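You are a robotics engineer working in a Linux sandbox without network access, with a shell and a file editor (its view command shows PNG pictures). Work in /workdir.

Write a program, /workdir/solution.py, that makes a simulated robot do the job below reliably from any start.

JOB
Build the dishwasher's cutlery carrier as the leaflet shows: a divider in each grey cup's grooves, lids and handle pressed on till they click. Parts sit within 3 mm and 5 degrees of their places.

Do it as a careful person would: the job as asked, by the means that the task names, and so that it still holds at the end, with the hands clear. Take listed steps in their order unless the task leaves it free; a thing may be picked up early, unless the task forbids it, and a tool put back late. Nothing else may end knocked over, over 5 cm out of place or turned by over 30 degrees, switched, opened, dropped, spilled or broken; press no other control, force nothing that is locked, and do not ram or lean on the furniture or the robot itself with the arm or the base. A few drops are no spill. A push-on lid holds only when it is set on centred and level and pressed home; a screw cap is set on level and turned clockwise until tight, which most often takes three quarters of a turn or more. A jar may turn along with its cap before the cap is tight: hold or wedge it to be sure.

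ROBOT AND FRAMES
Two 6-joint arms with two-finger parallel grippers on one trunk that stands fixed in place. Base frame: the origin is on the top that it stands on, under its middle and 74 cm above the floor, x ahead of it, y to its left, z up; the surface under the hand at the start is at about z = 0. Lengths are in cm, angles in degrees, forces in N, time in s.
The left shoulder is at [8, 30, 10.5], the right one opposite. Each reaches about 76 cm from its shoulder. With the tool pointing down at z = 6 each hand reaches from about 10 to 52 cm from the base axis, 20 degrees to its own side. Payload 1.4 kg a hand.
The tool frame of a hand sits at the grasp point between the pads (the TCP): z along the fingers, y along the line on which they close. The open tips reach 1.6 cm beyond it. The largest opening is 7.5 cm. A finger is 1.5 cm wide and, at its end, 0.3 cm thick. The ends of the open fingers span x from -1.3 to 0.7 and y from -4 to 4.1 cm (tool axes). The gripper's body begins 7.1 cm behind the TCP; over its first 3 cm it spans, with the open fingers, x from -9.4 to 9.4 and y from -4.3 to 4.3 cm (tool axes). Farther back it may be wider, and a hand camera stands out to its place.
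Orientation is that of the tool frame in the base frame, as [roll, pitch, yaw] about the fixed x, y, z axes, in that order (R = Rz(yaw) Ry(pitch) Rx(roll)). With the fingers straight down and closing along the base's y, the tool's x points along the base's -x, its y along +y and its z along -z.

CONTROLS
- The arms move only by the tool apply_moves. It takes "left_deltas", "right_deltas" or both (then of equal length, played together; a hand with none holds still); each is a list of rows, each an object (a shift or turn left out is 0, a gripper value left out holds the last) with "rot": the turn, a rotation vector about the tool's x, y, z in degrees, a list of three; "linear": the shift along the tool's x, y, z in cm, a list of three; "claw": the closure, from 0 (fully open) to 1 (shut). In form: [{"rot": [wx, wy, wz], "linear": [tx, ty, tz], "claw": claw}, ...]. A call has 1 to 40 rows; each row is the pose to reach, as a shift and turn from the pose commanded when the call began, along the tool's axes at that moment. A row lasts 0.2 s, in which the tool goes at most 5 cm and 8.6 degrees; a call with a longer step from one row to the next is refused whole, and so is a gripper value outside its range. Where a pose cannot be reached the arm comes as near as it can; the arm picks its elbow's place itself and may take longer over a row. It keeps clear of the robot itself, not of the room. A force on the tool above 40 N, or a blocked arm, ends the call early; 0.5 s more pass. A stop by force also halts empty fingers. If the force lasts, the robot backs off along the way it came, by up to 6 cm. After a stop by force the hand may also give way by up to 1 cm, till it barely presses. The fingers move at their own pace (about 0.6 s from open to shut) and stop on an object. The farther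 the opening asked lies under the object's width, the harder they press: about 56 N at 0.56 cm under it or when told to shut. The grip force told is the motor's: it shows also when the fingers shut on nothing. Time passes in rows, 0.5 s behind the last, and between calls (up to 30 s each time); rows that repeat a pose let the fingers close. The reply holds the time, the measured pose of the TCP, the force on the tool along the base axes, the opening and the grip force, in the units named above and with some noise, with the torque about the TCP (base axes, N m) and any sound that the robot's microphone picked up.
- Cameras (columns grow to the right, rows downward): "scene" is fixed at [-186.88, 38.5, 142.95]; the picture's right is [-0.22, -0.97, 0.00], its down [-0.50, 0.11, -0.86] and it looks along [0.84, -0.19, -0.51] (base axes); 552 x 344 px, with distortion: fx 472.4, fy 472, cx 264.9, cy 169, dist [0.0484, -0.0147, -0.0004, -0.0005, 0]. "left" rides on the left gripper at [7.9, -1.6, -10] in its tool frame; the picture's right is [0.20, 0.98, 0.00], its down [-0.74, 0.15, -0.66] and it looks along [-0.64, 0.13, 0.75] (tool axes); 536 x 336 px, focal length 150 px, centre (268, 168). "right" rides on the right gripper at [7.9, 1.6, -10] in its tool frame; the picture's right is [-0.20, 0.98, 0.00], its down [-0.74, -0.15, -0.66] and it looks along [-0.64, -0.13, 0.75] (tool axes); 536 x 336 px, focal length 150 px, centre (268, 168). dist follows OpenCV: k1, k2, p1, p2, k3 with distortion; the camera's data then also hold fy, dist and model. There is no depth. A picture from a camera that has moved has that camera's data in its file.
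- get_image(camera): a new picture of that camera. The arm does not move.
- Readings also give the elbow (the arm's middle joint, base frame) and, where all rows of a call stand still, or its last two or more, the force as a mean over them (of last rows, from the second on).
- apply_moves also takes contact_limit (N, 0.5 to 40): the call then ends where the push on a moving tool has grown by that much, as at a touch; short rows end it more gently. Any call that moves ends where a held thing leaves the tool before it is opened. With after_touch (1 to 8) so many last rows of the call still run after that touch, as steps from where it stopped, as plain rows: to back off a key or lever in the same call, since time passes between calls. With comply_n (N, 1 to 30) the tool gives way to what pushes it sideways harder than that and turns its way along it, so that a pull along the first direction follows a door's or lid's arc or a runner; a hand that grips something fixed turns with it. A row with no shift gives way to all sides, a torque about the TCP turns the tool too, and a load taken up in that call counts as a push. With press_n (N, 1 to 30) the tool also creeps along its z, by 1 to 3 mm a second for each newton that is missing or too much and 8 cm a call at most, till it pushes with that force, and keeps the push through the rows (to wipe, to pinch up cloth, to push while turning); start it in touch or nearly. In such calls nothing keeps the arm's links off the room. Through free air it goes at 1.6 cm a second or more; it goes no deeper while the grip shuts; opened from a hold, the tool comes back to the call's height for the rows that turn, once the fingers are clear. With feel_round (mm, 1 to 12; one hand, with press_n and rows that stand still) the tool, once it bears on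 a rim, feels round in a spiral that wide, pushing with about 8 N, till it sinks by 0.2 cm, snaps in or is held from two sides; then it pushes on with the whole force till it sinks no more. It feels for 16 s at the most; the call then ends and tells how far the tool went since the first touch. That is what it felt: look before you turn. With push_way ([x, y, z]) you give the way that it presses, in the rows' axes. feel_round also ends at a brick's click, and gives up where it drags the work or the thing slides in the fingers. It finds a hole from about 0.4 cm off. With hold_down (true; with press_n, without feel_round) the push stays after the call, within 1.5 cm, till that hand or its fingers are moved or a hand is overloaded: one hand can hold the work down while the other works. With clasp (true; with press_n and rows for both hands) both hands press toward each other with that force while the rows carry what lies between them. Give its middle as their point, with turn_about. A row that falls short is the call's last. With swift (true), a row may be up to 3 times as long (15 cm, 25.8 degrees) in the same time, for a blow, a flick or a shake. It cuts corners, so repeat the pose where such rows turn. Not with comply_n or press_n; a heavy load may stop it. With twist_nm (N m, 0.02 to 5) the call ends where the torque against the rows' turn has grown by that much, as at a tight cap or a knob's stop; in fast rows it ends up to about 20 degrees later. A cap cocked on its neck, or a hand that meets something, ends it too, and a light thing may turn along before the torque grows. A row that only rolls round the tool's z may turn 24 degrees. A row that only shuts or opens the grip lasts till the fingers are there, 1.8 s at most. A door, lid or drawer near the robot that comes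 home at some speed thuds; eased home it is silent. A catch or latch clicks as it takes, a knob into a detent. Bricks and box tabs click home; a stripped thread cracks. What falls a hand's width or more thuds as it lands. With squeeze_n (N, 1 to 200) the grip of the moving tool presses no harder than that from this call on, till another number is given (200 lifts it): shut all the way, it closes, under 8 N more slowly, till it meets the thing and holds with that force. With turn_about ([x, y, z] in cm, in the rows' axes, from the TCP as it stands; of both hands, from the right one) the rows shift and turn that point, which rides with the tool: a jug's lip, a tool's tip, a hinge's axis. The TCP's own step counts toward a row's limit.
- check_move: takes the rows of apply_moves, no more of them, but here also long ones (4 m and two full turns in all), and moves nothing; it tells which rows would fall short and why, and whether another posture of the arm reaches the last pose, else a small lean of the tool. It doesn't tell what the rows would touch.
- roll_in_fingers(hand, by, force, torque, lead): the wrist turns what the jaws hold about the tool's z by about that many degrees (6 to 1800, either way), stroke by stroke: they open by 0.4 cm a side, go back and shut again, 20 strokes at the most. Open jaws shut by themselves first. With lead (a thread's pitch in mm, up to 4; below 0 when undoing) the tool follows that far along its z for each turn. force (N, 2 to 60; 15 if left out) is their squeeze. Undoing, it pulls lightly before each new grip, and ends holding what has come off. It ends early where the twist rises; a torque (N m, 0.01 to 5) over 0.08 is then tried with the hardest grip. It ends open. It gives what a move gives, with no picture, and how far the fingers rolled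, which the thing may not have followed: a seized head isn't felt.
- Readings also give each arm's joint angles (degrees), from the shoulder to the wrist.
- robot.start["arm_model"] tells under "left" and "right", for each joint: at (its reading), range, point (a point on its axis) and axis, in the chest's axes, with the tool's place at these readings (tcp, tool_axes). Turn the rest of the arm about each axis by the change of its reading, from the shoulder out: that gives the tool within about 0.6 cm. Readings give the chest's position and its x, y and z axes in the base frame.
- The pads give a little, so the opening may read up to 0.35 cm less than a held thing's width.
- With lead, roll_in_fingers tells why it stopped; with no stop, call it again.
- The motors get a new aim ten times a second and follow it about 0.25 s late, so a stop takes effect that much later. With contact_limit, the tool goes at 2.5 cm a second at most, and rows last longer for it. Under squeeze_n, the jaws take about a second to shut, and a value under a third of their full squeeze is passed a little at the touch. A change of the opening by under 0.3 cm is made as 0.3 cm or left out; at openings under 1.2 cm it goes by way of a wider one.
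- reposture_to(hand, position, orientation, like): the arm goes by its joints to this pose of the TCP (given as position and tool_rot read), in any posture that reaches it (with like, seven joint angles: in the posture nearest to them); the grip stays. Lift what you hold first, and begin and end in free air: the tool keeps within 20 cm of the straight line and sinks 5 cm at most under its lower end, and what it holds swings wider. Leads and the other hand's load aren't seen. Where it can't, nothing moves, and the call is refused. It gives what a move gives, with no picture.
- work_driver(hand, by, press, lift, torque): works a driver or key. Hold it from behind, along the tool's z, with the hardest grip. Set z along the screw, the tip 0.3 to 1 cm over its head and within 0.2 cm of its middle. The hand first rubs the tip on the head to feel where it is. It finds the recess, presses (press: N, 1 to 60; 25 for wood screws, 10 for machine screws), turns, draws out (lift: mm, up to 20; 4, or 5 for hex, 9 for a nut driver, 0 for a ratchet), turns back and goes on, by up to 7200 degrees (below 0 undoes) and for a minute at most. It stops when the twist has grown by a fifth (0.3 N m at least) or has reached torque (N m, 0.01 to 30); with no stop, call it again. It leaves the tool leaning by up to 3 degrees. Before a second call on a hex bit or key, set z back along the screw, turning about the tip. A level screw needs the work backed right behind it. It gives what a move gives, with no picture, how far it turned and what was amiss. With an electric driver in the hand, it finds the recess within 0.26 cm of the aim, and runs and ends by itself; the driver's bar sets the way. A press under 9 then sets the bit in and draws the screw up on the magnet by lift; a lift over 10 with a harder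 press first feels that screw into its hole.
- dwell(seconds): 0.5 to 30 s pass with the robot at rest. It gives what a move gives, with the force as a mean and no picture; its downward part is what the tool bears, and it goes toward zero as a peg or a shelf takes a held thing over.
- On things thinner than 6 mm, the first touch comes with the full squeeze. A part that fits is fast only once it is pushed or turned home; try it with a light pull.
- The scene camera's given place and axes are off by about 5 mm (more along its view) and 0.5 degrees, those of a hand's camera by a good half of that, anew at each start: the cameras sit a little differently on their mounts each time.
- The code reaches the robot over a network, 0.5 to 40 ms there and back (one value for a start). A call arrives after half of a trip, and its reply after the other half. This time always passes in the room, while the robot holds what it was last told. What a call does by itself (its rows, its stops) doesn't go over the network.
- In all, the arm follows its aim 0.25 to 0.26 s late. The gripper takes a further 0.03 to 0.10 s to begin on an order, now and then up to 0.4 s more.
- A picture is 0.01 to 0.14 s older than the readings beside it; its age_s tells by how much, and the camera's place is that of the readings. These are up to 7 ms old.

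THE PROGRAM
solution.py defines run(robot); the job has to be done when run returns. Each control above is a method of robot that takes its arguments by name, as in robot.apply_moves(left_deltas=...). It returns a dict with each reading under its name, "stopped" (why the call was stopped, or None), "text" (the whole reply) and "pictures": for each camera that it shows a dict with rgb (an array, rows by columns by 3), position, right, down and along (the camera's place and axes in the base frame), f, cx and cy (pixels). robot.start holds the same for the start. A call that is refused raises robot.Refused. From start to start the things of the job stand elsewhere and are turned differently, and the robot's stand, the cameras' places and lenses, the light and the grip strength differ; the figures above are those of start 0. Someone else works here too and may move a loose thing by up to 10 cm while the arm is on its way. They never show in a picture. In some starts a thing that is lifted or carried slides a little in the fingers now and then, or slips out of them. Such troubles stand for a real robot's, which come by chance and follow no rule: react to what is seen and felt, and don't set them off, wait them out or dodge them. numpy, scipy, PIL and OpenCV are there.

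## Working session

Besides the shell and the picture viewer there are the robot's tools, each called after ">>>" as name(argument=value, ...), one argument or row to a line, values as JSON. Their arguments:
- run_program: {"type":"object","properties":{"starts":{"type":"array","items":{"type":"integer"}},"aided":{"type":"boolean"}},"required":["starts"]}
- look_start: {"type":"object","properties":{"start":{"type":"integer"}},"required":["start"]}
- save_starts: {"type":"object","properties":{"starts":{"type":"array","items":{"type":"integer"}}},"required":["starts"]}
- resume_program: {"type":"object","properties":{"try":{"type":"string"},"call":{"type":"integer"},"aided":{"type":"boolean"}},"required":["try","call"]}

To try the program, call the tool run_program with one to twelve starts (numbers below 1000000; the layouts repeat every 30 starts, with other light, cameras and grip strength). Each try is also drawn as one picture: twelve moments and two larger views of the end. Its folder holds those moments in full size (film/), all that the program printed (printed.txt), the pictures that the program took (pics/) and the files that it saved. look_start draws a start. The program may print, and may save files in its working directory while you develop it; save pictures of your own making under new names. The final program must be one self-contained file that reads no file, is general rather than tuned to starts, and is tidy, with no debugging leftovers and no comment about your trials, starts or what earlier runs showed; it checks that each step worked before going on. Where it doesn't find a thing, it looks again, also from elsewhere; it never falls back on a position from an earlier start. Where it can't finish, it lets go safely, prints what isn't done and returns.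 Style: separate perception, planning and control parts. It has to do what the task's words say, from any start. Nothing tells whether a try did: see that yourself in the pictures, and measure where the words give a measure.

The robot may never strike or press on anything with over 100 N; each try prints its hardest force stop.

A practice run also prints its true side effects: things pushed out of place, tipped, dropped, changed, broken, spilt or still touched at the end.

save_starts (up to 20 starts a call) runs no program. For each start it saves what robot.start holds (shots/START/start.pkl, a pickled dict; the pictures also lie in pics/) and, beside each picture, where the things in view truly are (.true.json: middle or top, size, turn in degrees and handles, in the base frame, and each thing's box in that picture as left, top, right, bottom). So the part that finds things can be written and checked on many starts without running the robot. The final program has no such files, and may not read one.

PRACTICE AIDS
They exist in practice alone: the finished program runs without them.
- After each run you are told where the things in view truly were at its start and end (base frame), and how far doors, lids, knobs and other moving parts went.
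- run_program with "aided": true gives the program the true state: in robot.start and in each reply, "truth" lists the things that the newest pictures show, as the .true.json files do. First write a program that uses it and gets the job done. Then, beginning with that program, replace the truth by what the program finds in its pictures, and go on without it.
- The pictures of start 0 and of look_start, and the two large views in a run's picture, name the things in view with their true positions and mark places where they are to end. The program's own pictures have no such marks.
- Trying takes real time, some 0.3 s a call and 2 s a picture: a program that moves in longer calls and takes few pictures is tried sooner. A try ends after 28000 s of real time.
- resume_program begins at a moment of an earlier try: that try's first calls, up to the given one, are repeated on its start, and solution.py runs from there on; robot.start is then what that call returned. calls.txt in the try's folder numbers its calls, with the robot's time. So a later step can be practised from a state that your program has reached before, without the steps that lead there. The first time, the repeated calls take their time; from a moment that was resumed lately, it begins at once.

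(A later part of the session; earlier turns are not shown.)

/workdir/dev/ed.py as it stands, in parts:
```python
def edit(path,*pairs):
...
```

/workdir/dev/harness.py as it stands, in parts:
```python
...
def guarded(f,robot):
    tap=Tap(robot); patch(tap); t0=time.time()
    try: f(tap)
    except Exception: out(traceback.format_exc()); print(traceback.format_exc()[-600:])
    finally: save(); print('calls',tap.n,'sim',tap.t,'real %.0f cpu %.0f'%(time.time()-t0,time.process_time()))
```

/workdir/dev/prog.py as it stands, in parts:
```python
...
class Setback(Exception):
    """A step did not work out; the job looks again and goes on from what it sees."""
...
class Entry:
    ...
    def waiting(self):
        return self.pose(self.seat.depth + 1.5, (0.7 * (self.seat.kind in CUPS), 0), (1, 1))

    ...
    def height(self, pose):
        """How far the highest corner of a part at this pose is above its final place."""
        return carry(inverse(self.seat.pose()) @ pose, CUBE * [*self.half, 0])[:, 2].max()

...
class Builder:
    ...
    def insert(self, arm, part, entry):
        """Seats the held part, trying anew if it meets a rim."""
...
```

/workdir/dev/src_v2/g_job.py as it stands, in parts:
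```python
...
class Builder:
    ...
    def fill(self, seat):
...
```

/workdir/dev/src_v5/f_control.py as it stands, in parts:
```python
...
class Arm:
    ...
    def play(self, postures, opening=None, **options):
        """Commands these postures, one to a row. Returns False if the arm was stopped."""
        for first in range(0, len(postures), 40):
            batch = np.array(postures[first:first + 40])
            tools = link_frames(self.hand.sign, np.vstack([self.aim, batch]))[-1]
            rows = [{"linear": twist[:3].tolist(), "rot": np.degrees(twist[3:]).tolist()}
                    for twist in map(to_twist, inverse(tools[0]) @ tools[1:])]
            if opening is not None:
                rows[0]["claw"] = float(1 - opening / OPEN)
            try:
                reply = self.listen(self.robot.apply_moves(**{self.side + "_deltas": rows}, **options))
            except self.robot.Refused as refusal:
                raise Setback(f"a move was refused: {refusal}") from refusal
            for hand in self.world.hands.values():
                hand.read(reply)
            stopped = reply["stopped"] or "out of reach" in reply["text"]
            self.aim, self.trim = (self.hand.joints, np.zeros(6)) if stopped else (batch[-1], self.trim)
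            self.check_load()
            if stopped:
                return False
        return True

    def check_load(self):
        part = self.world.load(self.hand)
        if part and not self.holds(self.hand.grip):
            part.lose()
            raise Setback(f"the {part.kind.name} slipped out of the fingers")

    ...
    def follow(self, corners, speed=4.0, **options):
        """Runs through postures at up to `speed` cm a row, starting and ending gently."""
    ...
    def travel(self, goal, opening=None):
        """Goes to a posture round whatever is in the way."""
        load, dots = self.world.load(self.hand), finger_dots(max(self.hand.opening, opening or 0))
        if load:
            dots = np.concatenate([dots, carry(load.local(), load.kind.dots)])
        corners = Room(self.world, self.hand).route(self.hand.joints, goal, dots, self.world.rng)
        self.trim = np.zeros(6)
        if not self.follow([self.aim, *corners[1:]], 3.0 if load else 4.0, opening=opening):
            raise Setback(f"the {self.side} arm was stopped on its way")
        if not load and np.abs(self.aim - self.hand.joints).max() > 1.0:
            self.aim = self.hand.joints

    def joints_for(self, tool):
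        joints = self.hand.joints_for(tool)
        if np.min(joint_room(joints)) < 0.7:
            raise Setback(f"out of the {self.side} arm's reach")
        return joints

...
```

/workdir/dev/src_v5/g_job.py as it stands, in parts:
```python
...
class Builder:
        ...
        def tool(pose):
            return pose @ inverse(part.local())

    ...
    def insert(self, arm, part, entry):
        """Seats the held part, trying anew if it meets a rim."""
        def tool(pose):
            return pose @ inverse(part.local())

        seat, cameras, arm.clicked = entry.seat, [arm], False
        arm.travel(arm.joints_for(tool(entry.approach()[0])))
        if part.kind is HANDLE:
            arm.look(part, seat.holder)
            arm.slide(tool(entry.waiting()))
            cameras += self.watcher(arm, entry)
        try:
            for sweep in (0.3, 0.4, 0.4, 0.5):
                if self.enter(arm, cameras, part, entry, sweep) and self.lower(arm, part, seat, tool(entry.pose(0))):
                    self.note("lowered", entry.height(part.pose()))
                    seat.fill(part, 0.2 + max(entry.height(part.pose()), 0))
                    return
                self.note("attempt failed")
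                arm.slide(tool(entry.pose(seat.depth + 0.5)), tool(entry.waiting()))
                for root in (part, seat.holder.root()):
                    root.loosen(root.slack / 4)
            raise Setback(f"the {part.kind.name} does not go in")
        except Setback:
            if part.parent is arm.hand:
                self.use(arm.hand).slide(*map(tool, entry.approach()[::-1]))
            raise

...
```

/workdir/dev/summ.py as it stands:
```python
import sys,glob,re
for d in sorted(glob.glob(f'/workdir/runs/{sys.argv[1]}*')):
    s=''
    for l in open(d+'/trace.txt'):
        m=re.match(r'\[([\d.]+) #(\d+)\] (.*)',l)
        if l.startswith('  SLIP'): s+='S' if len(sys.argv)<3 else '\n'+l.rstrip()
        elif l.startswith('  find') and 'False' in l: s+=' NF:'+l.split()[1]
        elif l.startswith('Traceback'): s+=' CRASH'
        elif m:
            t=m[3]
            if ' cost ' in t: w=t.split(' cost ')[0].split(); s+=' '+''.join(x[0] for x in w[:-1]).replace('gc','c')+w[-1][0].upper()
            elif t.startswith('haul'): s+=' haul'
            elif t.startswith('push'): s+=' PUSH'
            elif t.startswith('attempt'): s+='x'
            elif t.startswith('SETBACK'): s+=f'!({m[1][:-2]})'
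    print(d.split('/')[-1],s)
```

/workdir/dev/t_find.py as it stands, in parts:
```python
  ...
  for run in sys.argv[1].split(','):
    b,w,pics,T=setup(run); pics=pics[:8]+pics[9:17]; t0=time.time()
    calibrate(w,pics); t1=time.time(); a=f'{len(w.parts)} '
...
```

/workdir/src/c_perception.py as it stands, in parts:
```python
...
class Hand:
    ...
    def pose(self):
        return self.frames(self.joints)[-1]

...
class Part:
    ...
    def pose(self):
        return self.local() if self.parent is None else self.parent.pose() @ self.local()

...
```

```bash
cd /workdir/dev && cat > e1.py <<'EOF'
from ed import edit
edit('src/f_control.py',
'''            stopped = reply["stopped"] or "out of reach" in reply["text"]
            self.aim, self.trim = (self.hand.joints, np.zeros(6)) if stopped else (batch[-1], self.trim)
            self.check_load()
            if stopped:
                return False
''','''            self.aim, self.trim = (self.hand.joints, np.zeros(6)) if reply["stopped"] else (batch[-1], self.trim)
            self.check_load()
            if reply["stopped"]:
                return False
''',
('''        self.trim = np.zeros(6)
        if not self.follow([self.aim, *corners''','''    def joints_for(self, tool):'''),
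'''        self.relax()
        arrived = self.follow([self.aim, *corners[1:]], 3.0 if load else 4.0, opening=opening)
        self.relax()
        if not arrived or np.abs(self.hand.joints - goal).max() > 8:
            raise Setback(f"the {self.side} arm was stopped on its way")

    def relax(self):
        """In free air the arm rests where it is told to, so there the readings can set a lost aim right."""
        self.trim = np.zeros(6)
        if np.abs(self.aim - self.hand.joints).max() > 1.0:
            self.aim = self.hand.joints

''')
edit('src/g_job.py',
'''                    seat.fill(part, 0.2 + max(entry.height(part.pose()), 0))
''','''                    seat.fill(part, 0 if arm.clicked else 0.2 + max(entry.height(part.pose()), 0))
''',
'''tool(entry.waiting()))
                for root in''','''tool(entry.waiting()))
                arm.relax()
                for root in''')
EOF
python3 e1.py && python3 build.py; sed -n '/#18[0-9] /,/#200 /p' ../runs/014_start37/trace.txt | cut -c1-250 | head -40; ls ../runs/014_start37/ ../runs/014_start37/film
```

```text
   #180 t=350.3 l rows=18 {'contact_limit': 15} [18.1  -0.79  9.54] F [ 0.8 -2.  -0.5] w 0.22 
   #181 t=351.4 l rows=2 {} [18.05 -0.63  9.56] F [ 0.  -0.9 -0.2] w 2.64 
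   #182 t=353.4 l rows=7 {} [18.25  0.96 13.79] F [-1.4  1.5 -1.2] w 2.64 
  pic65 #183 t=353.4 l jump 0.08 0.15  grey_cup0:0.63/236/0.75 e=[ 0.11 -0.16 -0.01] -2.6 tilt 0.1/0 frame0:0.60/189/0.29 BAD e=[-0.39 -0.14 -0.  ] -2.8 tilt 0.0/0 others 0.35 0.52 0.56 0.60
   #184 t=358.7 l rows=19 {} [24.24 38.46 25.95] F [ 1.4  0.6 -1. ] w 2.64 
[358.7 #184] divider right cost 3.05 [0.  0.  8.2] [-1  1]
   #185 t=360.6 r rows=7 {} [ 20.01 -42.84  13.76] F [ 0.3 -0.6  0.3] w 2.24 
  pic66 #186 t=360.6 r jump 0.15 0.24  divider0:0.70/85/0.75 e=[ 0.54  0.26 -0.05] 0.1 tilt 0.4/0 others 0.68 0.66 0.64 0.27 0.70
   #187 t=362.4 r rows=5 {} [ 20.47 -42.79  12.2 ] F [-0.2  0.7  0.4] w 2.24 
  pic67 #188 t=362.4 r jump 0.13 0.28  divider0:0.71/87/0.75 e=[ 0.66  0.25 -0.05] 0.9 tilt 0.3/0 others 0.74 0.68 0.48 0.61 0.77
   #189 t=364.3 r rows=6 {} [ 21.7  -42.83   9.31] F [-0.7  0.5  0. ] w 2.24 
   #190 t=365.6 r rows=1 {'squeeze_n': 40} [ 21.67 -42.8    9.21] F [-0.5 -0.7  0.1] w 0.22 
[365.6 #190] width 0.22
   #191 t=367.4 r rows=6 {} [ 21.71 -42.81  12.2 ] F [ 0.8  0.7 -1.2] w 0.22 
  pic68 #192 t=367.4 r jump 0.09 0.19  divider0:0.70/75/0.60 e=[0.7  0.29 0.11] 1.2 tilt 0.6/1 others 0.73 0.65 0.68 0.51 0.77
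   #193 t=369.2 r rows=16 {} [ 27.91 -34.54  15.07] F [-1.   0.2 -1. ] w 0.00 stopped in row 5 (right hand): the held thing left the tool; the commanded pose is now the measured one
[369.2 #193] SETBACK Setback('the divider slipped out of the fingers')
   #194 t=371.7 r rows=10 {} [ 19.71 -50.77  28.31] F [ 0.2 -0.2 -1.4] w 0.00 
  pic69 #195 t=371.7 r jump 0.24 0.67  others 0.73 0.67 0.75 0.70 0.77 0.60
   #196 t=374.7 r rows=11 {} [ 30.74 -29.03  28.39] F [ 1.  -1.4  1.7] w 0.00 
  pic70 #197 t=374.7 r jump 0.13 0.28  others 0.64 0.76 0.70 0.69 0.53 0.71
   #198 t=383.6 r rows=38 {} [ 22.81 -48.38  28.63] F [0.4 1.1 0.4] w 0.00 
  pic71 #199 t=383.6 r jump 0.18 0.75  others 0.69 0.67 0.70 0.58 0.73 0.90
   #200 t=386.7 r rows=12 {} [ 30.08 -28.91  28.09] F [ 0.1 -0.1 -1.1] w 0.00 
../runs/014_start37/:
calls.txt
film
film.png
log.pkl
pics
printed.txt
solution.py
trace.txt

../runs/014_start37/film:
00_0s.png
01_39s.png
02_97s.png
03_142s.png
04_180s.png
05_256s.png
06_323s.png
07_455s.png
08_574s.png
09_807s.png
10_955s.png
11_1099s.png
```

```bash
cd /workdir/dev && sed -n 1,32p t_feat.py | cut -c1-200; free -m
```

```text
from view import *
KIND['carrier leaflet']=LEAFLET
def allthings(run,P):
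    s=int(run.split('start')[-1]); T=list(things(s%30))
    for e in P:
        for t in tlist(e['truth']):
            if not any(o['name']==t['name'] and np.allclose(o['centre'],t['centre'],atol=.5) for o in T): T.append(t)
    return s,T
def setup(run,n=18):
    P=load(run)[:n]; s,T=allthings(run,P)
    class R: start=pickle.load(open(f'/workdir/shots/{s%30}/start.pkl','rb'))
    b=Builder(R); w=b.world; pics=[]
    for i,e in enumerate(P):
        h=w.hands[e['h']]; j,h.opening=e['before']['joints'][e['h']]; h.assume(j)
        if i%9<3: w.measure_mount(h,Picture(e['pic'],h))
        pics.append(Picture(e['pic'],h))
    return b,w,pics,T
def place_truth(w,T):
    used=[]
    for root in w.missing():
        k={DIVIDER_STAND:DIVIDER,HANDLE_STAND:HANDLE}.get(root.kind,root.kind)
        ts=[t for t in T if KIND.get(t['name']) is k and not any(t is u for u in used)]
        if not ts or k is LEAFLET: continue
        c=np.mean([t['centre'][:2] for t in ts],0) if k is DIVIDER else ts[0]['centre'][:2]
        used.append(ts[0]); root.lay(on_table(*c,ts[0]['yaw']),.1)
if __name__=='__main__':
  rows=[]
  for run in sys.argv[1].split(','):
    b,w,pics,T=setup(run); place_truth(w,T)
    for _ in range(2):
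        for p in pics: p.hand.assume(p.joints); w.track(p.hand,p)
    true=[]
               total        used        free      shared  buff/cache   available
Mem:            3984         333        3353          13         527        3651
Swap:              0           0           0
```

```bash
cd /workdir/dev && sed -i 's/def setup(run,n=18):/def setup(run,n=16):/; s/if i%9<3:/if i%8<3:/' t_feat.py && sed -i 's/ pics=pics\[:8\]+pics\[9:17\];//' t_find.py && (python3 t_find.py 014_start32,014_start33,014_start34,014_start37,013_start44 > o1.txt 2>&1 & python3 t_find.py 014_start40,014_start48,014_start52,014_start54,013_start49 > o2.txt 2>&1; wait); cat o1.txt o2.txt | cut -c1-260
```

```text
014_start32 7+73s 5  frame0:56,29,28 divider_stand0:42,24,14 handle_stand0:46,25,32 leaflet0:54,25,20 grey_cup0:78,55,51 grey_cup1:56,52,26 grey_cup2:51,12,13
    scores 8887888766766675 gauge [-0.92  0.42] green_cup0 [-0.3 -0.3] 3 MISSING []
014_start33 7+75s 5  frame0:48,28,23 divider_stand0:41,21,16 handle_stand0:49,41,40 leaflet0:51,21,24 grey_cup0:56,45,45 grey_cup1:46,44,15 grey_cup2:43,8,11
    scores 6666665577767666 gauge [0.27 0.13] MISSING []
014_start34 8+78s 5  frame0:49,8,8 divider_stand0:39,27,18 handle_stand0:41,17,10 leaflet0:46,19,19 grey_cup0:63,52,55 grey_cup1:49,58,20 grey_cup2:60,8
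    scores 7787787766755566 gauge [-0.71  0.15] MISSING []
014_start37 8+78s 5  frame0:54,31,35 divider_stand0:39,23,14 handle_stand0:44,20,28 leaflet0:54,24,45 grey_cup0:45,54,47 grey_cup1:45,51,20 grey_cup2:53,25,11
    scores 0666555578767777 gauge [0.35 0.18] MISSING []
013_start44 7+80s 5  frame0:48,28,22 divider_stand0:45,18,19 handle_stand0:48,41,41 leaflet0:40,19,13 grey_cup0:50,55,50 grey_cup1:54,57,11 grey_cup2:54,13,8
    scores 7766776777766777 gauge [0.22 0.17] MISSING []
014_start40 8+73s 5  frame0:51,29,29 divider_stand0:38,23,22 handle_stand0:43,31,32 leaflet0:47,36,16 grey_cup0:62,55,50 grey_cup1:55,50,17 grey_cup2:53,47,10
    scores 0077676778777777 gauge [-0.51 -0.27] MISSING []
014_start48 7+76s 5  frame0:48,8,9 divider_stand0:38,24,18 handle_stand0:51,41,28 leaflet0:44,24,23 grey_cup0:64,53,47 grey_cup1:53,48,6 grey_cup2:53,7,8
    scores 7777777656766666 gauge [0.89 0.24] MISSING []
014_start52 6+74s 5  frame0:50,31,30 divider_stand0:42,26,27 handle_stand0:33,13,11 leaflet0:52,38,45 grey_cup0:66,55,58 grey_cup1:56,61,12 grey_cup2:63,23
    scores 0087776877777777 gauge [-0.76 -0.2 ] MISSING []
014_start54 8+71s 5  frame0:48,31,29 divider_stand0:44,21,20 handle_stand0:43,5,36 leaflet0:53,48,37 grey_cup0:67,52,41 grey_cup1:53,42,20 grey_cup2:48
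    scores 9788778877767676 gauge [-0.88 -0.18] MISSING []
013_start49 7+75s 5  frame0:53,33,18 divider_stand0:42,16,20 handle_stand0:41,23,25 leaflet0:50,24,19 grey_cup0:57,46,66 grey_cup1:57,46,20 grey_cup2:59,23,23
    scores 7887777877767776 gauge [-0.37  0.07] MISSING []
```

```bash
cd /workdir && cat > solution.py <<'EOF'
import sys; sys.path.insert(0,'/workdir/dev')
from harness import *
CFG['calls']=1; CFG['ck']=('grey cup','green cup','divider','slotted lid','handle')
def run(robot): guarded(prog.run,robot)
EOF
```

```text
(no output)
```

>>> run_program(
  starts=[35,36,38,43,45,46,51,55],
  aided=true,
)

```text
start 35: the program ran to its end; ended at 535 s after 308 calls; force stops 0; side effects: none; picture: runs/015_start35/film.png
truly, at the start (base frame, cm): carrier frame middle [20.6, -10.0, 1.8], turned -94.0 degrees; cutlery cup middle [9.9, 11.0, 5.0], turned 83.0 degrees; divider middle [26.6, -33.5, 5.7], turned 0.0 degrees; cutlery cup middle [39.7, 24.3, 5.0], turned -107.0 degrees; divider middle [34.4, -33.5, 5.7], turned 0.0 degrees; cutlery cup middle [23.9, 23.8, 5.0], turned 171.0 degrees; divider middle [42.2, -33.6, 5.7], turned 0.0 degrees; small-parts cup middle [42.2, 12.4, 5.0], turned 66.0 degrees; slotted lid middle [41.3, -24.2, 1.3], turned -75.0 degrees; slotted lid middle [39.4, -5.9, 1.3], turned -102.0 degrees; slotted lid middle [36.8, -15.1, 1.3], turned -80.0 degrees; mesh lid middle [44.9, 2.8, 1.3], turned -90.0 degrees; carrier handle middle [33.3, -44.5, 10.1], turned -9.0 degrees; hot handle middle [38.9, 34.0, 1.3], turned -70.0 degrees; divider stand middle [34.4, -33.5, 1.5], turned 0.0 degrees; bell cover middle [29.9, 35.0, 1.4], turned -90.0 degrees
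truly, at the end (base frame, cm): carrier frame middle [17.6, -10.6, 1.8], turned -82.0 degrees; cutlery cup middle [17.3, -7.6, 5.4], turned 97.0 degrees; divider middle [18.0, -13.7, 5.2], turned 97.0 degrees; cutlery cup middle [16.4, -1.4, 5.4], turned -82.0 degrees; divider middle [16.3, -1.4, 5.2], turned 97.0 degrees; cutlery cup middle [18.0, -13.7, 5.4], turned 97.0 degrees; divider middle [17.3, -7.5, 5.2], turned 97.0 degrees; small-parts cup middle [18.9, -19.9, 5.4], turned 98.0 degrees; slotted lid middle [18.0, -13.7, 11.1], turned 97.0 degrees; slotted lid middle [16.4, -1.4, 11.1], turned -83.0 degrees; slotted lid middle [17.3, -7.6, 11.1], turned -83.0 degrees; mesh lid middle [18.9, -19.9, 11.1], turned -82.0 degrees; carrier handle middle [17.6, -10.6, 9.3], turned 97.0 degrees; bonnet nut middle [22.4, 35.0, 0.8], turned -90.0 degrees; bell cover middle [29.9, 35.0, 1.4], turned -90.0 degrees; bonnet nut middle [22.4, 43.5, 0.8], turned -90.0 degrees
The carrier is built.
calls 308 sim 535.2 real 1191 cpu 119

start 36: the program ran to its end; ended at 567 s after 330 calls; force stops 0; side effects: none; picture: runs/015_start36/film.png
truly, at the start (base frame, cm): carrier frame middle [22.6, -12.4, 1.8], turned 87.0 degrees; cutlery cup middle [5.4, 12.7, 5.0], turned 13.0 degrees; divider middle [19.9, -38.5, 5.7], turned 4.0 degrees; cutlery cup middle [41.5, 17.9, 5.0], turned -83.0 degrees; divider middle [27.7, -38.0, 5.7], turned 4.0 degrees; cutlery cup middle [25.0, 11.0, 5.0], turned -139.0 degrees; divider middle [35.5, -37.5, 5.7], turned 4.0 degrees; small-parts cup middle [43.2, 8.3, 5.0], turned 79.0 degrees; slotted lid middle [37.5, -28.8, 1.3], turned -91.0 degrees; slotted lid middle [46.3, -11.1, 1.3], turned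 90.0 degrees; slotted lid middle [45.6, -19.3, 1.3], turned -83.0 degrees; mesh lid middle [35.8, -1.7, 1.3], turned -67.0 degrees; carrier handle middle [43.9, -49.7, 10.1], turned 8.0 degrees; hot handle middle [38.9, 29.0, 1.3], turned -70.0 degrees; dome nut middle [46.4, 34.0, 1.1], turned -90.0 degrees; cold handle middle [38.9, 39.0, 1.3], turned -35.0 degrees
truly, at the end (base frame, cm): carrier frame middle [22.5, -12.5, 1.8], turned 87.0 degrees; cutlery cup middle [22.6, -9.4, 5.4], turned -94.0 degrees; divider middle [22.4, -15.5, 5.2], turned 87.0 degrees; cutlery cup middle [22.4, -15.5, 5.4], turned 87.0 degrees; divider middle [22.6, -9.3, 5.2], turned 86.0 degrees; cutlery cup middle [23.1, -3.1, 5.4], turned -93.0 degrees; divider middle [23.1, -3.1, 5.2], turned 87.0 degrees; small-parts cup middle [22.0, -21.8, 5.4], turned 86.0 degrees; slotted lid middle [23.1, -3.1, 11.1], turned -93.0 degrees; slotted lid middle [22.6, -9.4, 11.1], turned 87.0 degrees; slotted lid middle [22.4, -15.5, 11.1], turned -93.0 degrees; mesh lid middle [22.0, -21.8, 11.1], turned -94.0 degrees; carrier handle middle [22.5, -12.5, 9.3], turned 87.0 degrees; bell cover middle [29.9, 38.5, 1.4], turned -90.0 degrees; divider stand middle [27.7, -38.0, 1.5], turned 4.0 degrees; bell cover middle [29.9, 30.0, 1.4], turned -90.0 degrees
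Setback: no free way for the right arm
The carrier is built.
calls 330 sim 566.5 real 1253 cpu 127

start 38: the program ran to its end; ended at 601 s after 347 calls; force stops 0; side effects: none; picture: runs/015_start38/film.png
truly, at the start (base frame, cm): carrier frame middle [21.9, -22.5, 1.8], turned -93.0 degrees; cutlery cup middle [26.3, 5.4, 5.0], turned 22.0 degrees; divider middle [22.2, -43.1, 5.7], turned -2.0 degrees; cutlery cup middle [38.1, 5.0, 5.0], turned 131.0 degrees; divider middle [30.0, -43.4, 5.7], turned -2.0 degrees; cutlery cup middle [12.1, 8.4, 5.0], turned 111.0 degrees; divider middle [37.8, -43.7, 5.7], turned -2.0 degrees; small-parts cup middle [49.8, 3.3, 5.0], turned 90.0 degrees; slotted lid middle [41.0, -33.8, 1.3], turned -87.0 degrees; slotted lid middle [40.6, -15.2, 1.3], turned -94.0 degrees; slotted lid middle [38.1, -24.6, 1.3], turned -93.0 degrees; mesh lid middle [38.5, -5.2, 1.3], turned -93.0 degrees; carrier handle middle [31.9, -52.2, 10.1], turned -2.0 degrees; cold handle middle [38.9, 34.0, 1.3], turned -35.0 degrees; filter housing middle [15.4, -72.0, 6.0], turned -90.0 degrees; hot handle middle [38.9, 24.0, 1.3], turned -70.0 degrees
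truly, at the end (base frame, cm): carrier frame middle [21.9, -11.0, 1.8], turned -94.0 degrees; cutlery cup middle [22.2, -7.9, 5.4], turned 86.0 degrees; divider middle [21.8, -14.1, 5.2], turned 85.0 degrees; cutlery cup middle [22.7, -1.7, 5.4], turned 86.0 degrees; divider middle [22.2, -7.9, 5.2], turned 85.0 degrees; cutlery cup middle [21.7, -14.1, 5.4], turned 85.0 degrees; divider middle [22.7, -1.8, 5.2], turned 86.0 degrees; small-parts cup middle [21.2, -20.3, 5.4], turned -95.0 degrees; slotted lid middle [22.7, -1.7, 11.1], turned 86.0 degrees; slotted lid middle [22.2, -7.9, 11.1], turned -94.0 degrees; slotted lid middle [21.7, -14.1, 11.1], turned -95.0 degrees; mesh lid middle [21.2, -20.3, 11.1], turned -95.0 degrees; carrier handle middle [21.9, -11.0, 9.3], turned 86.0 degrees; bonnet nut middle [22.4, 33.5, 0.8], turned -90.0 degrees; bell cover middle [29.9, 33.5, 1.4], turned -90.0 degrees; divider stand middle [30.0, -43.4, 1.5], turned -2.0 degrees
The carrier is built.
calls 347 sim 601.5 real 1299 cpu 128

start 43: the program ran to its end; ended at 553 s after 324 calls; force stops 0; side effects: none; picture: runs/015_start43/film.png
truly, at the start (base frame, cm): carrier frame middle [20.3, -1.0, 1.8], turned 107.0 degrees; cutlery cup middle [2.9, 14.4, 5.0], turned 103.0 degrees; divider middle [28.8, -25.0, 5.7], turned 6.0 degrees; cutlery cup middle [54.3, 32.6, 5.0], turned 0.0 degrees; divider middle [36.6, -24.3, 5.7], turned 6.0 degrees; cutlery cup middle [16.4, 23.9, 5.0], turned 87.0 degrees; divider middle [44.3, -23.5, 5.7], turned 6.0 degrees; small-parts cup middle [34.9, 23.1, 5.0], turned 178.0 degrees; slotted lid middle [44.7, -13.9, 1.3], turned -79.0 degrees; slotted lid middle [37.8, 11.0, 1.3], turned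 -61.0 degrees; slotted lid middle [40.0, -4.0, 1.3], turned -109.0 degrees; mesh lid middle [44.7, 26.8, 1.3], turned -11.0 degrees; carrier handle middle [29.3, -34.0, 10.1], turned 4.0 degrees; divider stand middle [36.6, -24.3, 1.5], turned 6.0 degrees; bell cover middle [29.9, 45.0, 1.4], turned -90.0 degrees; bonnet nut middle [22.4, 45.0, 0.8], turned -90.0 degrees
truly, at the end (base frame, cm): carrier frame middle [20.2, -1.0, 1.8], turned 107.0 degrees; cutlery cup middle [19.3, 1.9, 5.4], turned 107.0 degrees; divider middle [21.2, -3.9, 5.2], turned 107.0 degrees; cutlery cup middle [17.5, 7.9, 5.4], turned -73.0 degrees; divider middle [19.3, 2.0, 5.2], turned 107.0 degrees; cutlery cup middle [21.2, -4.0, 5.4], turned 107.0 degrees; divider middle [17.5, 7.9, 5.2], turned 107.0 degrees; small-parts cup middle [23.0, -9.9, 5.4], turned 107.0 degrees; slotted lid middle [21.2, -4.0, 11.1], turned -73.0 degrees; slotted lid middle [17.5, 7.9, 11.1], turned -73.0 degrees; slotted lid middle [19.3, 1.9, 11.1], turned -73.0 degrees; mesh lid middle [23.0, -9.9, 11.1], turned -73.0 degrees; carrier handle middle [20.2, -1.0, 9.3], turned 107.0 degrees; filter housing middle [25.4, -52.0, 6.0], turned -90.0 degrees; filter housing middle [15.4, -52.0, 6.0], turned -90.0 degrees; handle stand middle [29.3, -34.0, 1.7], turned 4.0 degrees
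The carrier is built.
calls 324 sim 552.8 real 1205 cpu 120

start 45: the program ran to its end; ended at 587 s after 346 calls; force stops 0; side effects: none; picture: runs/015_start45/film.png
truly, at the start (base frame, cm): carrier frame middle [25.9, -15.0, 1.8], turned -90.0 degrees; cutlery cup middle [18.4, 6.8, 5.0], turned 7.0 degrees; divider middle [29.7, -38.0, 5.7], turned -5.0 degrees; cutlery cup middle [57.8, 12.9, 5.0], turned -66.0 degrees; divider middle [37.5, -38.7, 5.7], turned -5.0 degrees; cutlery cup middle [29.6, 11.6, 5.0], turned -143.0 degrees; divider middle [45.2, -39.5, 5.7], turned -5.0 degrees; small-parts cup middle [41.8, 4.6, 5.0], turned -102.0 degrees; slotted lid middle [40.1, -26.8, 1.3], turned 117.0 degrees; slotted lid middle [37.9, -8.9, 1.3], turned -3.0 degrees; slotted lid middle [46.8, -10.1, 1.3], turned -2.0 degrees; mesh lid middle [10.2, -12.9, 1.3], turned 26.0 degrees; carrier handle middle [38.1, -49.8, 10.1], turned -6.0 degrees; filter housing middle [15.4, -67.0, 6.0], turned -90.0 degrees; filter housing middle [25.4, -67.0, 6.0], turned -90.0 degrees; hot handle middle [38.9, 29.0, 1.3], turned -70.0 degrees
truly, at the end (base frame, cm): carrier frame middle [23.8, -10.3, 1.8], turned -94.0 degrees; cutlery cup middle [24.4, -1.1, 5.4], turned -94.0 degrees; divider middle [23.6, -13.4, 5.2], turned 86.0 degrees; cutlery cup middle [23.7, -13.4, 5.4], turned 86.0 degrees; divider middle [24.4, -1.0, 5.2], turned 86.0 degrees; cutlery cup middle [24.0, -7.3, 5.4], turned -93.0 degrees; divider middle [24.0, -7.2, 5.2], turned 87.0 degrees; small-parts cup middle [23.2, -19.6, 5.4], turned -94.0 degrees; slotted lid middle [24.0, -7.3, 11.1], turned -93.0 degrees; slotted lid middle [23.7, -13.4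, 11.1], turned -94.0 degrees; slotted lid middle [24.4, -1.1, 11.1], turned 86.0 degrees; mesh lid middle [23.2, -19.6, 11.1], turned 86.0 degrees; carrier handle middle [23.8, -10.3, 9.3], turned 86.0 degrees; bonnet nut middle [22.4, 38.5, 0.8], turned -90.0 degrees; bell cover middle [29.9, 38.5, 1.4], turned -90.0 degrees; bonnet nut middle [22.4, 30.0, 0.8], turned -90.0 degrees
The carrier is built.
calls 346 sim 587.3 real 1239 cpu 126

start 46: the program ran to its end; ended at 591 s after 343 calls; force stops 0; side effects: none; picture: runs/015_start46/film.png
truly, at the start (base frame, cm): carrier frame middle [16.3, -8.0, 1.8], turned -82.0 degrees; cutlery cup middle [6.0, 14.5, 5.0], turned 101.0 degrees; divider middle [23.0, -31.1, 5.7], turned 7.0 degrees; cutlery cup middle [46.2, 25.0, 5.0], turned -164.0 degrees; divider middle [30.8, -30.1, 5.7], turned 7.0 degrees; cutlery cup middle [18.2, 23.4, 5.0], turned -35.0 degrees; divider middle [38.5, -29.2, 5.7], turned 7.0 degrees; small-parts cup middle [31.8, 22.0, 5.0], turned 84.0 degrees; slotted lid middle [37.6, -19.8, 1.3], turned -96.0 degrees; slotted lid middle [37.4, -1.7, 1.3], turned -86.0 degrees; slotted lid middle [31.7, -10.5, 1.3], turned 101.0 degrees; mesh lid middle [30.6, 10.6, 1.3], turned -64.0 degrees; carrier handle middle [29.4, -39.3, 10.1], turned -1.0 degrees; divider stand middle [30.8, -30.1, 1.5], turned 7.0 degrees; hot handle middle [33.9, 39.0, 1.3], turned -70.0 degrees; handle stand middle [29.4, -39.3, 1.7], turned -1.0 degrees
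truly, at the end (base frame, cm): carrier frame middle [16.3, -8.2, 1.8], turned -83.0 degrees; cutlery cup middle [16.0, -5.1, 5.4], turned 97.0 degrees; divider middle [16.7, -11.2, 5.2], turned 97.0 degrees; cutlery cup middle [15.2, 1.1, 5.4], turned 97.0 degrees; divider middle [16.0, -5.0, 5.2], turned 98.0 degrees; cutlery cup middle [16.7, -11.2, 5.4], turned -83.0 degrees; divider middle [15.2, 1.1, 5.2], turned 97.0 degrees; small-parts cup middle [17.5, -17.4, 5.4], turned 97.0 degrees; slotted lid middle [16.7, -11.2, 11.1], turned -83.0 degrees; slotted lid middle [16.0, -5.1, 11.1], turned -83.0 degrees; slotted lid middle [15.2, 1.1, 11.1], turned 97.0 degrees; mesh lid middle [17.5, -17.4, 11.1], turned -83.0 degrees; carrier handle middle [16.3, -8.2, 9.3], turned 97.0 degrees; bell cover middle [24.9, 40.0, 1.4], turned -90.0 degrees; handle stand middle [29.3, -39.3, 1.7], turned -1.0 degrees; bonnet nut middle [17.4, 40.0, 0.8], turned -90.0 degrees
Setback: the slotted lid slipped out of the fingers
The carrier is built.
calls 343 sim 590.9 real 1287 cpu 121

start 51: the program ran to its end; ended at 603 s after 369 calls; force stops 0; side effects: none; picture: runs/015_start51/film.png
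truly, at the start (base frame, cm): carrier frame middle [25.7, -22.3, 1.8], turned 100.0 degrees; cutlery cup middle [26.0, -1.4, 5.0], turned -93.0 degrees; divider middle [26.4, -43.4, 5.7], turned 1.0 degrees; cutlery cup middle [51.3, 14.4, 5.0], turned 147.0 degrees; divider middle [34.2, -43.3, 5.7], turned 1.0 degrees; cutlery cup middle [18.9, 13.5, 5.0], turned -133.0 degrees; divider middle [42.0, -43.2, 5.7], turned 1.0 degrees; small-parts cup middle [35.0, 12.6, 5.0], turned -8.0 degrees; slotted lid middle [45.0, -34.3, 1.3], turned -86.0 degrees; slotted lid middle [41.8, -11.2, 1.3], turned -72.0 degrees; slotted lid middle [44.2, -22.0, 1.3], turned 121.0 degrees; mesh lid middle [44.6, -0.1, 1.3], turned 140.0 degrees; carrier handle middle [35.9, -52.6, 10.1], turned 5.0 degrees; cold handle middle [38.9, 34.0, 1.3], turned -35.0 degrees; filter housing middle [15.4, -72.0, 6.0], turned -90.0 degrees; hot handle middle [38.9, 24.0, 1.3], turned -70.0 degrees
truly, at the end (base frame, cm): carrier frame middle [21.7, -10.0, 1.8], turned 85.0 degrees; cutlery cup middle [22.5, -0.7, 5.4], turned -95.0 degrees; divider middle [22.6, -0.6, 5.2], turned 85.0 degrees; cutlery cup middle [21.5, -13.1, 5.4], turned 85.0 degrees; divider middle [21.9, -6.9, 5.2], turned 85.0 degrees; cutlery cup middle [21.9, -6.9, 5.4], turned -94.0 degrees; divider middle [21.5, -13.0, 5.2], turned 85.0 degrees; small-parts cup middle [20.9, -19.3, 5.4], turned -95.0 degrees; slotted lid middle [21.9, -6.9, 11.1], turned 85.0 degrees; slotted lid middle [21.5, -13.1, 11.1], turned -94.0 degrees; slotted lid middle [22.5, -0.7, 11.1], turned -95.0 degrees; mesh lid middle [20.9, -19.3, 11.1], turned 85.0 degrees; carrier handle middle [21.7, -10.0, 9.3], turned 85.0 degrees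; bonnet nut middle [22.4, 33.5, 0.8], turned -90.0 degrees; bell cover middle [29.9, 33.5, 1.4], turned -90.0 degrees; divider stand middle [34.2, -43.3, 1.5], turned 1.0 degrees
The carrier is built.
calls 369 sim 603.5 real 1287 cpu 128

start 55: the program ran to its end; ended at 864 s after 514 calls; force stops 0; side effects: none; picture: runs/015_start55/film.png
truly, at the start (base frame, cm): carrier frame middle [25.9, -20.0, 1.8], turned -90.0 degrees; cutlery cup middle [1.7, -15.2, 5.0], turned 26.0 degrees; divider middle [29.5, -45.2, 5.7], turned 0.0 degrees; cutlery cup middle [49.3, 16.1, 5.0], turned 91.0 degrees; divider middle [37.3, -45.2, 5.7], turned 0.0 degrees; cutlery cup middle [12.5, 12.5, 5.0], turned 29.0 degrees; divider middle [45.1, -45.2, 5.7], turned 0.0 degrees; small-parts cup middle [44.3, 2.4, 5.0], turned 78.0 degrees; slotted lid middle [40.1, -35.3, 1.3], turned 76.0 degrees; slotted lid middle [39.1, -16.6, 1.3], turned 91.0 degrees; slotted lid middle [43.3, -24.8, 1.3], turned -101.0 degrees; mesh lid middle [44.5, -6.9, 1.3], turned -77.0 degrees; carrier handle middle [28.7, -53.2, 10.1], turned -1.0 degrees; cold handle middle [38.9, 34.0, 1.3], turned -35.0 degrees; hot handle middle [38.9, 24.0, 1.3], turned -70.0 degrees; dome nut middle [46.4, 29.0, 1.1], turned -90.0 degrees
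truly, at the end (base frame, cm): carrier frame middle [22.7, -9.8, 1.8], turned -96.0 degrees; cutlery cup middle [23.1, -6.6, 5.4], turned -96.0 degrees; divider middle [22.3, -12.7, 5.2], turned 84.0 degrees; cutlery cup middle [22.4, -12.8, 5.4], turned -96.0 degrees; divider middle [23.1, -6.6, 5.2], turned 84.0 degrees; cutlery cup middle [23.8, -0.4, 5.4], turned -97.0 degrees; divider middle [23.8, -0.4, 5.2], turned 83.0 degrees; small-parts cup middle [21.7, -19.0, 5.4], turned 84.0 degrees; slotted lid middle [22.4, -12.8, 11.1], turned 83.0 degrees; slotted lid middle [23.8, -0.4, 11.1], turned 83.0 degrees; slotted lid middle [23.1, -6.6, 11.1], turned -96.0 degrees; mesh lid middle [21.7, -19.0, 11.1], turned -97.0 degrees; carrier handle middle [22.7, -9.8, 9.3], turned 83.0 degrees; bonnet nut middle [22.4, 33.5, 0.8], turned -90.0 degrees; bell cover middle [29.9, 33.5, 1.4], turned -90.0 degrees; bonnet nut middle [22.4, 25.0, 0.8], turned -90.0 degrees
Setback: the grey cup is not where it was
Setback: the slotted lid does not go in
Setback: the slotted lid does not go in
The carrier is built.
calls 514 sim 864.1 real 1885 cpu 157
```

```bash
cd /workdir && python3 dev/summ.py 015; grep -n "^\[" runs/015_start55/trace.txt | sed -n '/slotted lid/,$p' | cut -c1-150 | head -70
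```

```text
015_start35  cL cR cR cR dR dR dR slRS slRSS slR mlR hRSS
015_start36  cL cR!(139) cR cL cR cR dR dR dR slRSS slRS slRS mlRS hR
015_start38  cR cR cR cL cR dR haul dR dR slRSx slRS slR mlR hR
015_start43  cL cL cL cL dR dRS dR slL slRS slRS mlL hR
015_start45  cR cR cL cR cR dR dR haul dR slRS slRS slR mlR hR
015_start46  cL cR cR cL cR dR dR dR slL slL slR!(441) slRS mlR hR
015_start51  cR cR cL cR cR haul dR dR dR slR slRSx slRS mlRSS hRx
015_start55  cR cR!(127) cR cL cR cR dR haul dR dR slRS slRS slRSxxSxx!(551) slRSxxxx!(653) slR PUSHSS slR mlRSxSSxSSx hRSx
250:[399.0 #216] slotted lid right cost 2.02 [0.  0.  2.8] [-1  1]
257:[407.9 #222] width 1.12
268:[421.1 #231] level 0.00 0.45 [ 0.58 -0.11  0.38 -0.08 -1.26 -0.29]
274:[432.4 #236] lowered 0.34
278:[435.4 #239] slotted lid right cost 2.20 [0.  0.  2.8] [-1  1]
285:[444.7 #245] width 1.12
296:[458.2 #254] level -0.00 0.03 [ 0.02 -0.01  0.01 -0.06  0.28 -0.06]
302:[468.2 #259] lowered -0.09
306:[471.2 #262] slotted lid right cost 2.42 [0.  0.  2.8] [1 1]
315:[481.6 #269] width 1.10
325:[494.6 #278] level 0.02 0.81 [-0.4   0.06  0.74 -0.33 -0.91  0.14]
326:[494.6 #278] attempt failed
334:[503.5 #285] level -0.00 0.87 [-0.21 -0.1   0.8  -0.88 -0.2  -0.24]
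335:[503.5 #285] attempt failed
344:[512.3 #292] level -0.07 0.07 [ 0.03 -0.05  0.05 -0.24  0.14 -0.18]
352:[525.7 #299] attempt failed
360:[534.5 #306] level -0.00 0.11 [ 0.05 -0.1   0.1  -0.11 -0.16 -0.06]
368:[548.9 #313] attempt failed
371:[551.5 #315] SETBACK Setback('the slotted lid does not go in')
372:[551.5 #315] slotted lid right cost 1.31 [-0.23 -0.01  2.84] [1 1]
381:[559.6 #322] level -0.00 0.27 [ 0.22  0.02  0.24 -0.29 -0.21 -0.52]
389:[574.9 #329] attempt failed
398:[585.0 #337] level -0.00 0.20 [ 0.17  0.1   0.18 -0.14 -0.1   0.21]
406:[600.4 #344] attempt failed
415:[609.9 #352] level -0.00 0.24 [ 0.24  0.07  0.19 -0.35 -0.45 -0.27]
423:[625.8 #359] attempt failed
432:[635.3 #367] level -0.00 0.25 [ 0.17  0.02  0.22 -0.2  -0.39 -0.08]
440:[651.1 #374] attempt failed
443:[653.8 #376] SETBACK Setback('the slotted lid does not go in')
444:[653.8 #376] slotted lid right cost 0.68 [-0.4  -0.01  2.66] [40. 12.]
451:[663.5 #382] push home grey cup 0.69 2.48
461:[675.0 #389] width 0.22
466:[679.1 #393] slotted lid right cost 2.38 [0.  0.  2.8] [1 1]
475:[689.4 #401] width 1.12
486:[702.8 #411] level 0.00 0.29 [ 0.09  0.01  0.27 -0.16 -0.09  0.03]
491:[711.1 #415] lowered 0.16
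495:[714.1 #418] mesh lid right cost 3.16 [0.  0.  2.8] [1 1]
503:[723.2 #425] width 1.12
514:[735.3 #434] level -0.09 0.73 [-0.22 -0.29  0.46 -2.06 -2.61 -0.33]
515:[735.3 #434] attempt failed
525:[745.7 #441] level -0.26 0.75 [-0.32 -0.29  0.55 -1.76 -1.76  0.57]
526:[745.7 #441] attempt failed
536:[756.3 #448] level -0.10 0.69 [-0.23 -0.23  0.41 -2.57 -2.08 -0.37]
537:[756.3 #448] attempt failed
545:[765.2 #455] level 0.02 0.20 [-0.13  0.09  0.19 -0.1   0.1  -0.11]
553:[776.9 #462] lowered 0.04
558:[780.0 #465] handle right cost 2.88 [ 0.   0.  16.5] [-1  1]
566:[789.8 #471] width 2.31
584:[819.0 #489] level 1.50 3.09 [ 0.01  0.01  2.68 -0.88 -1.63  0.35]
585:[819.0 #489] attempt failed
599:[839.1 #502] level 1.50 1.56 [-0.03  0.14  1.47  0.03 -0.33  1.38]
607:[853.4 #509] lowered 0.04
```

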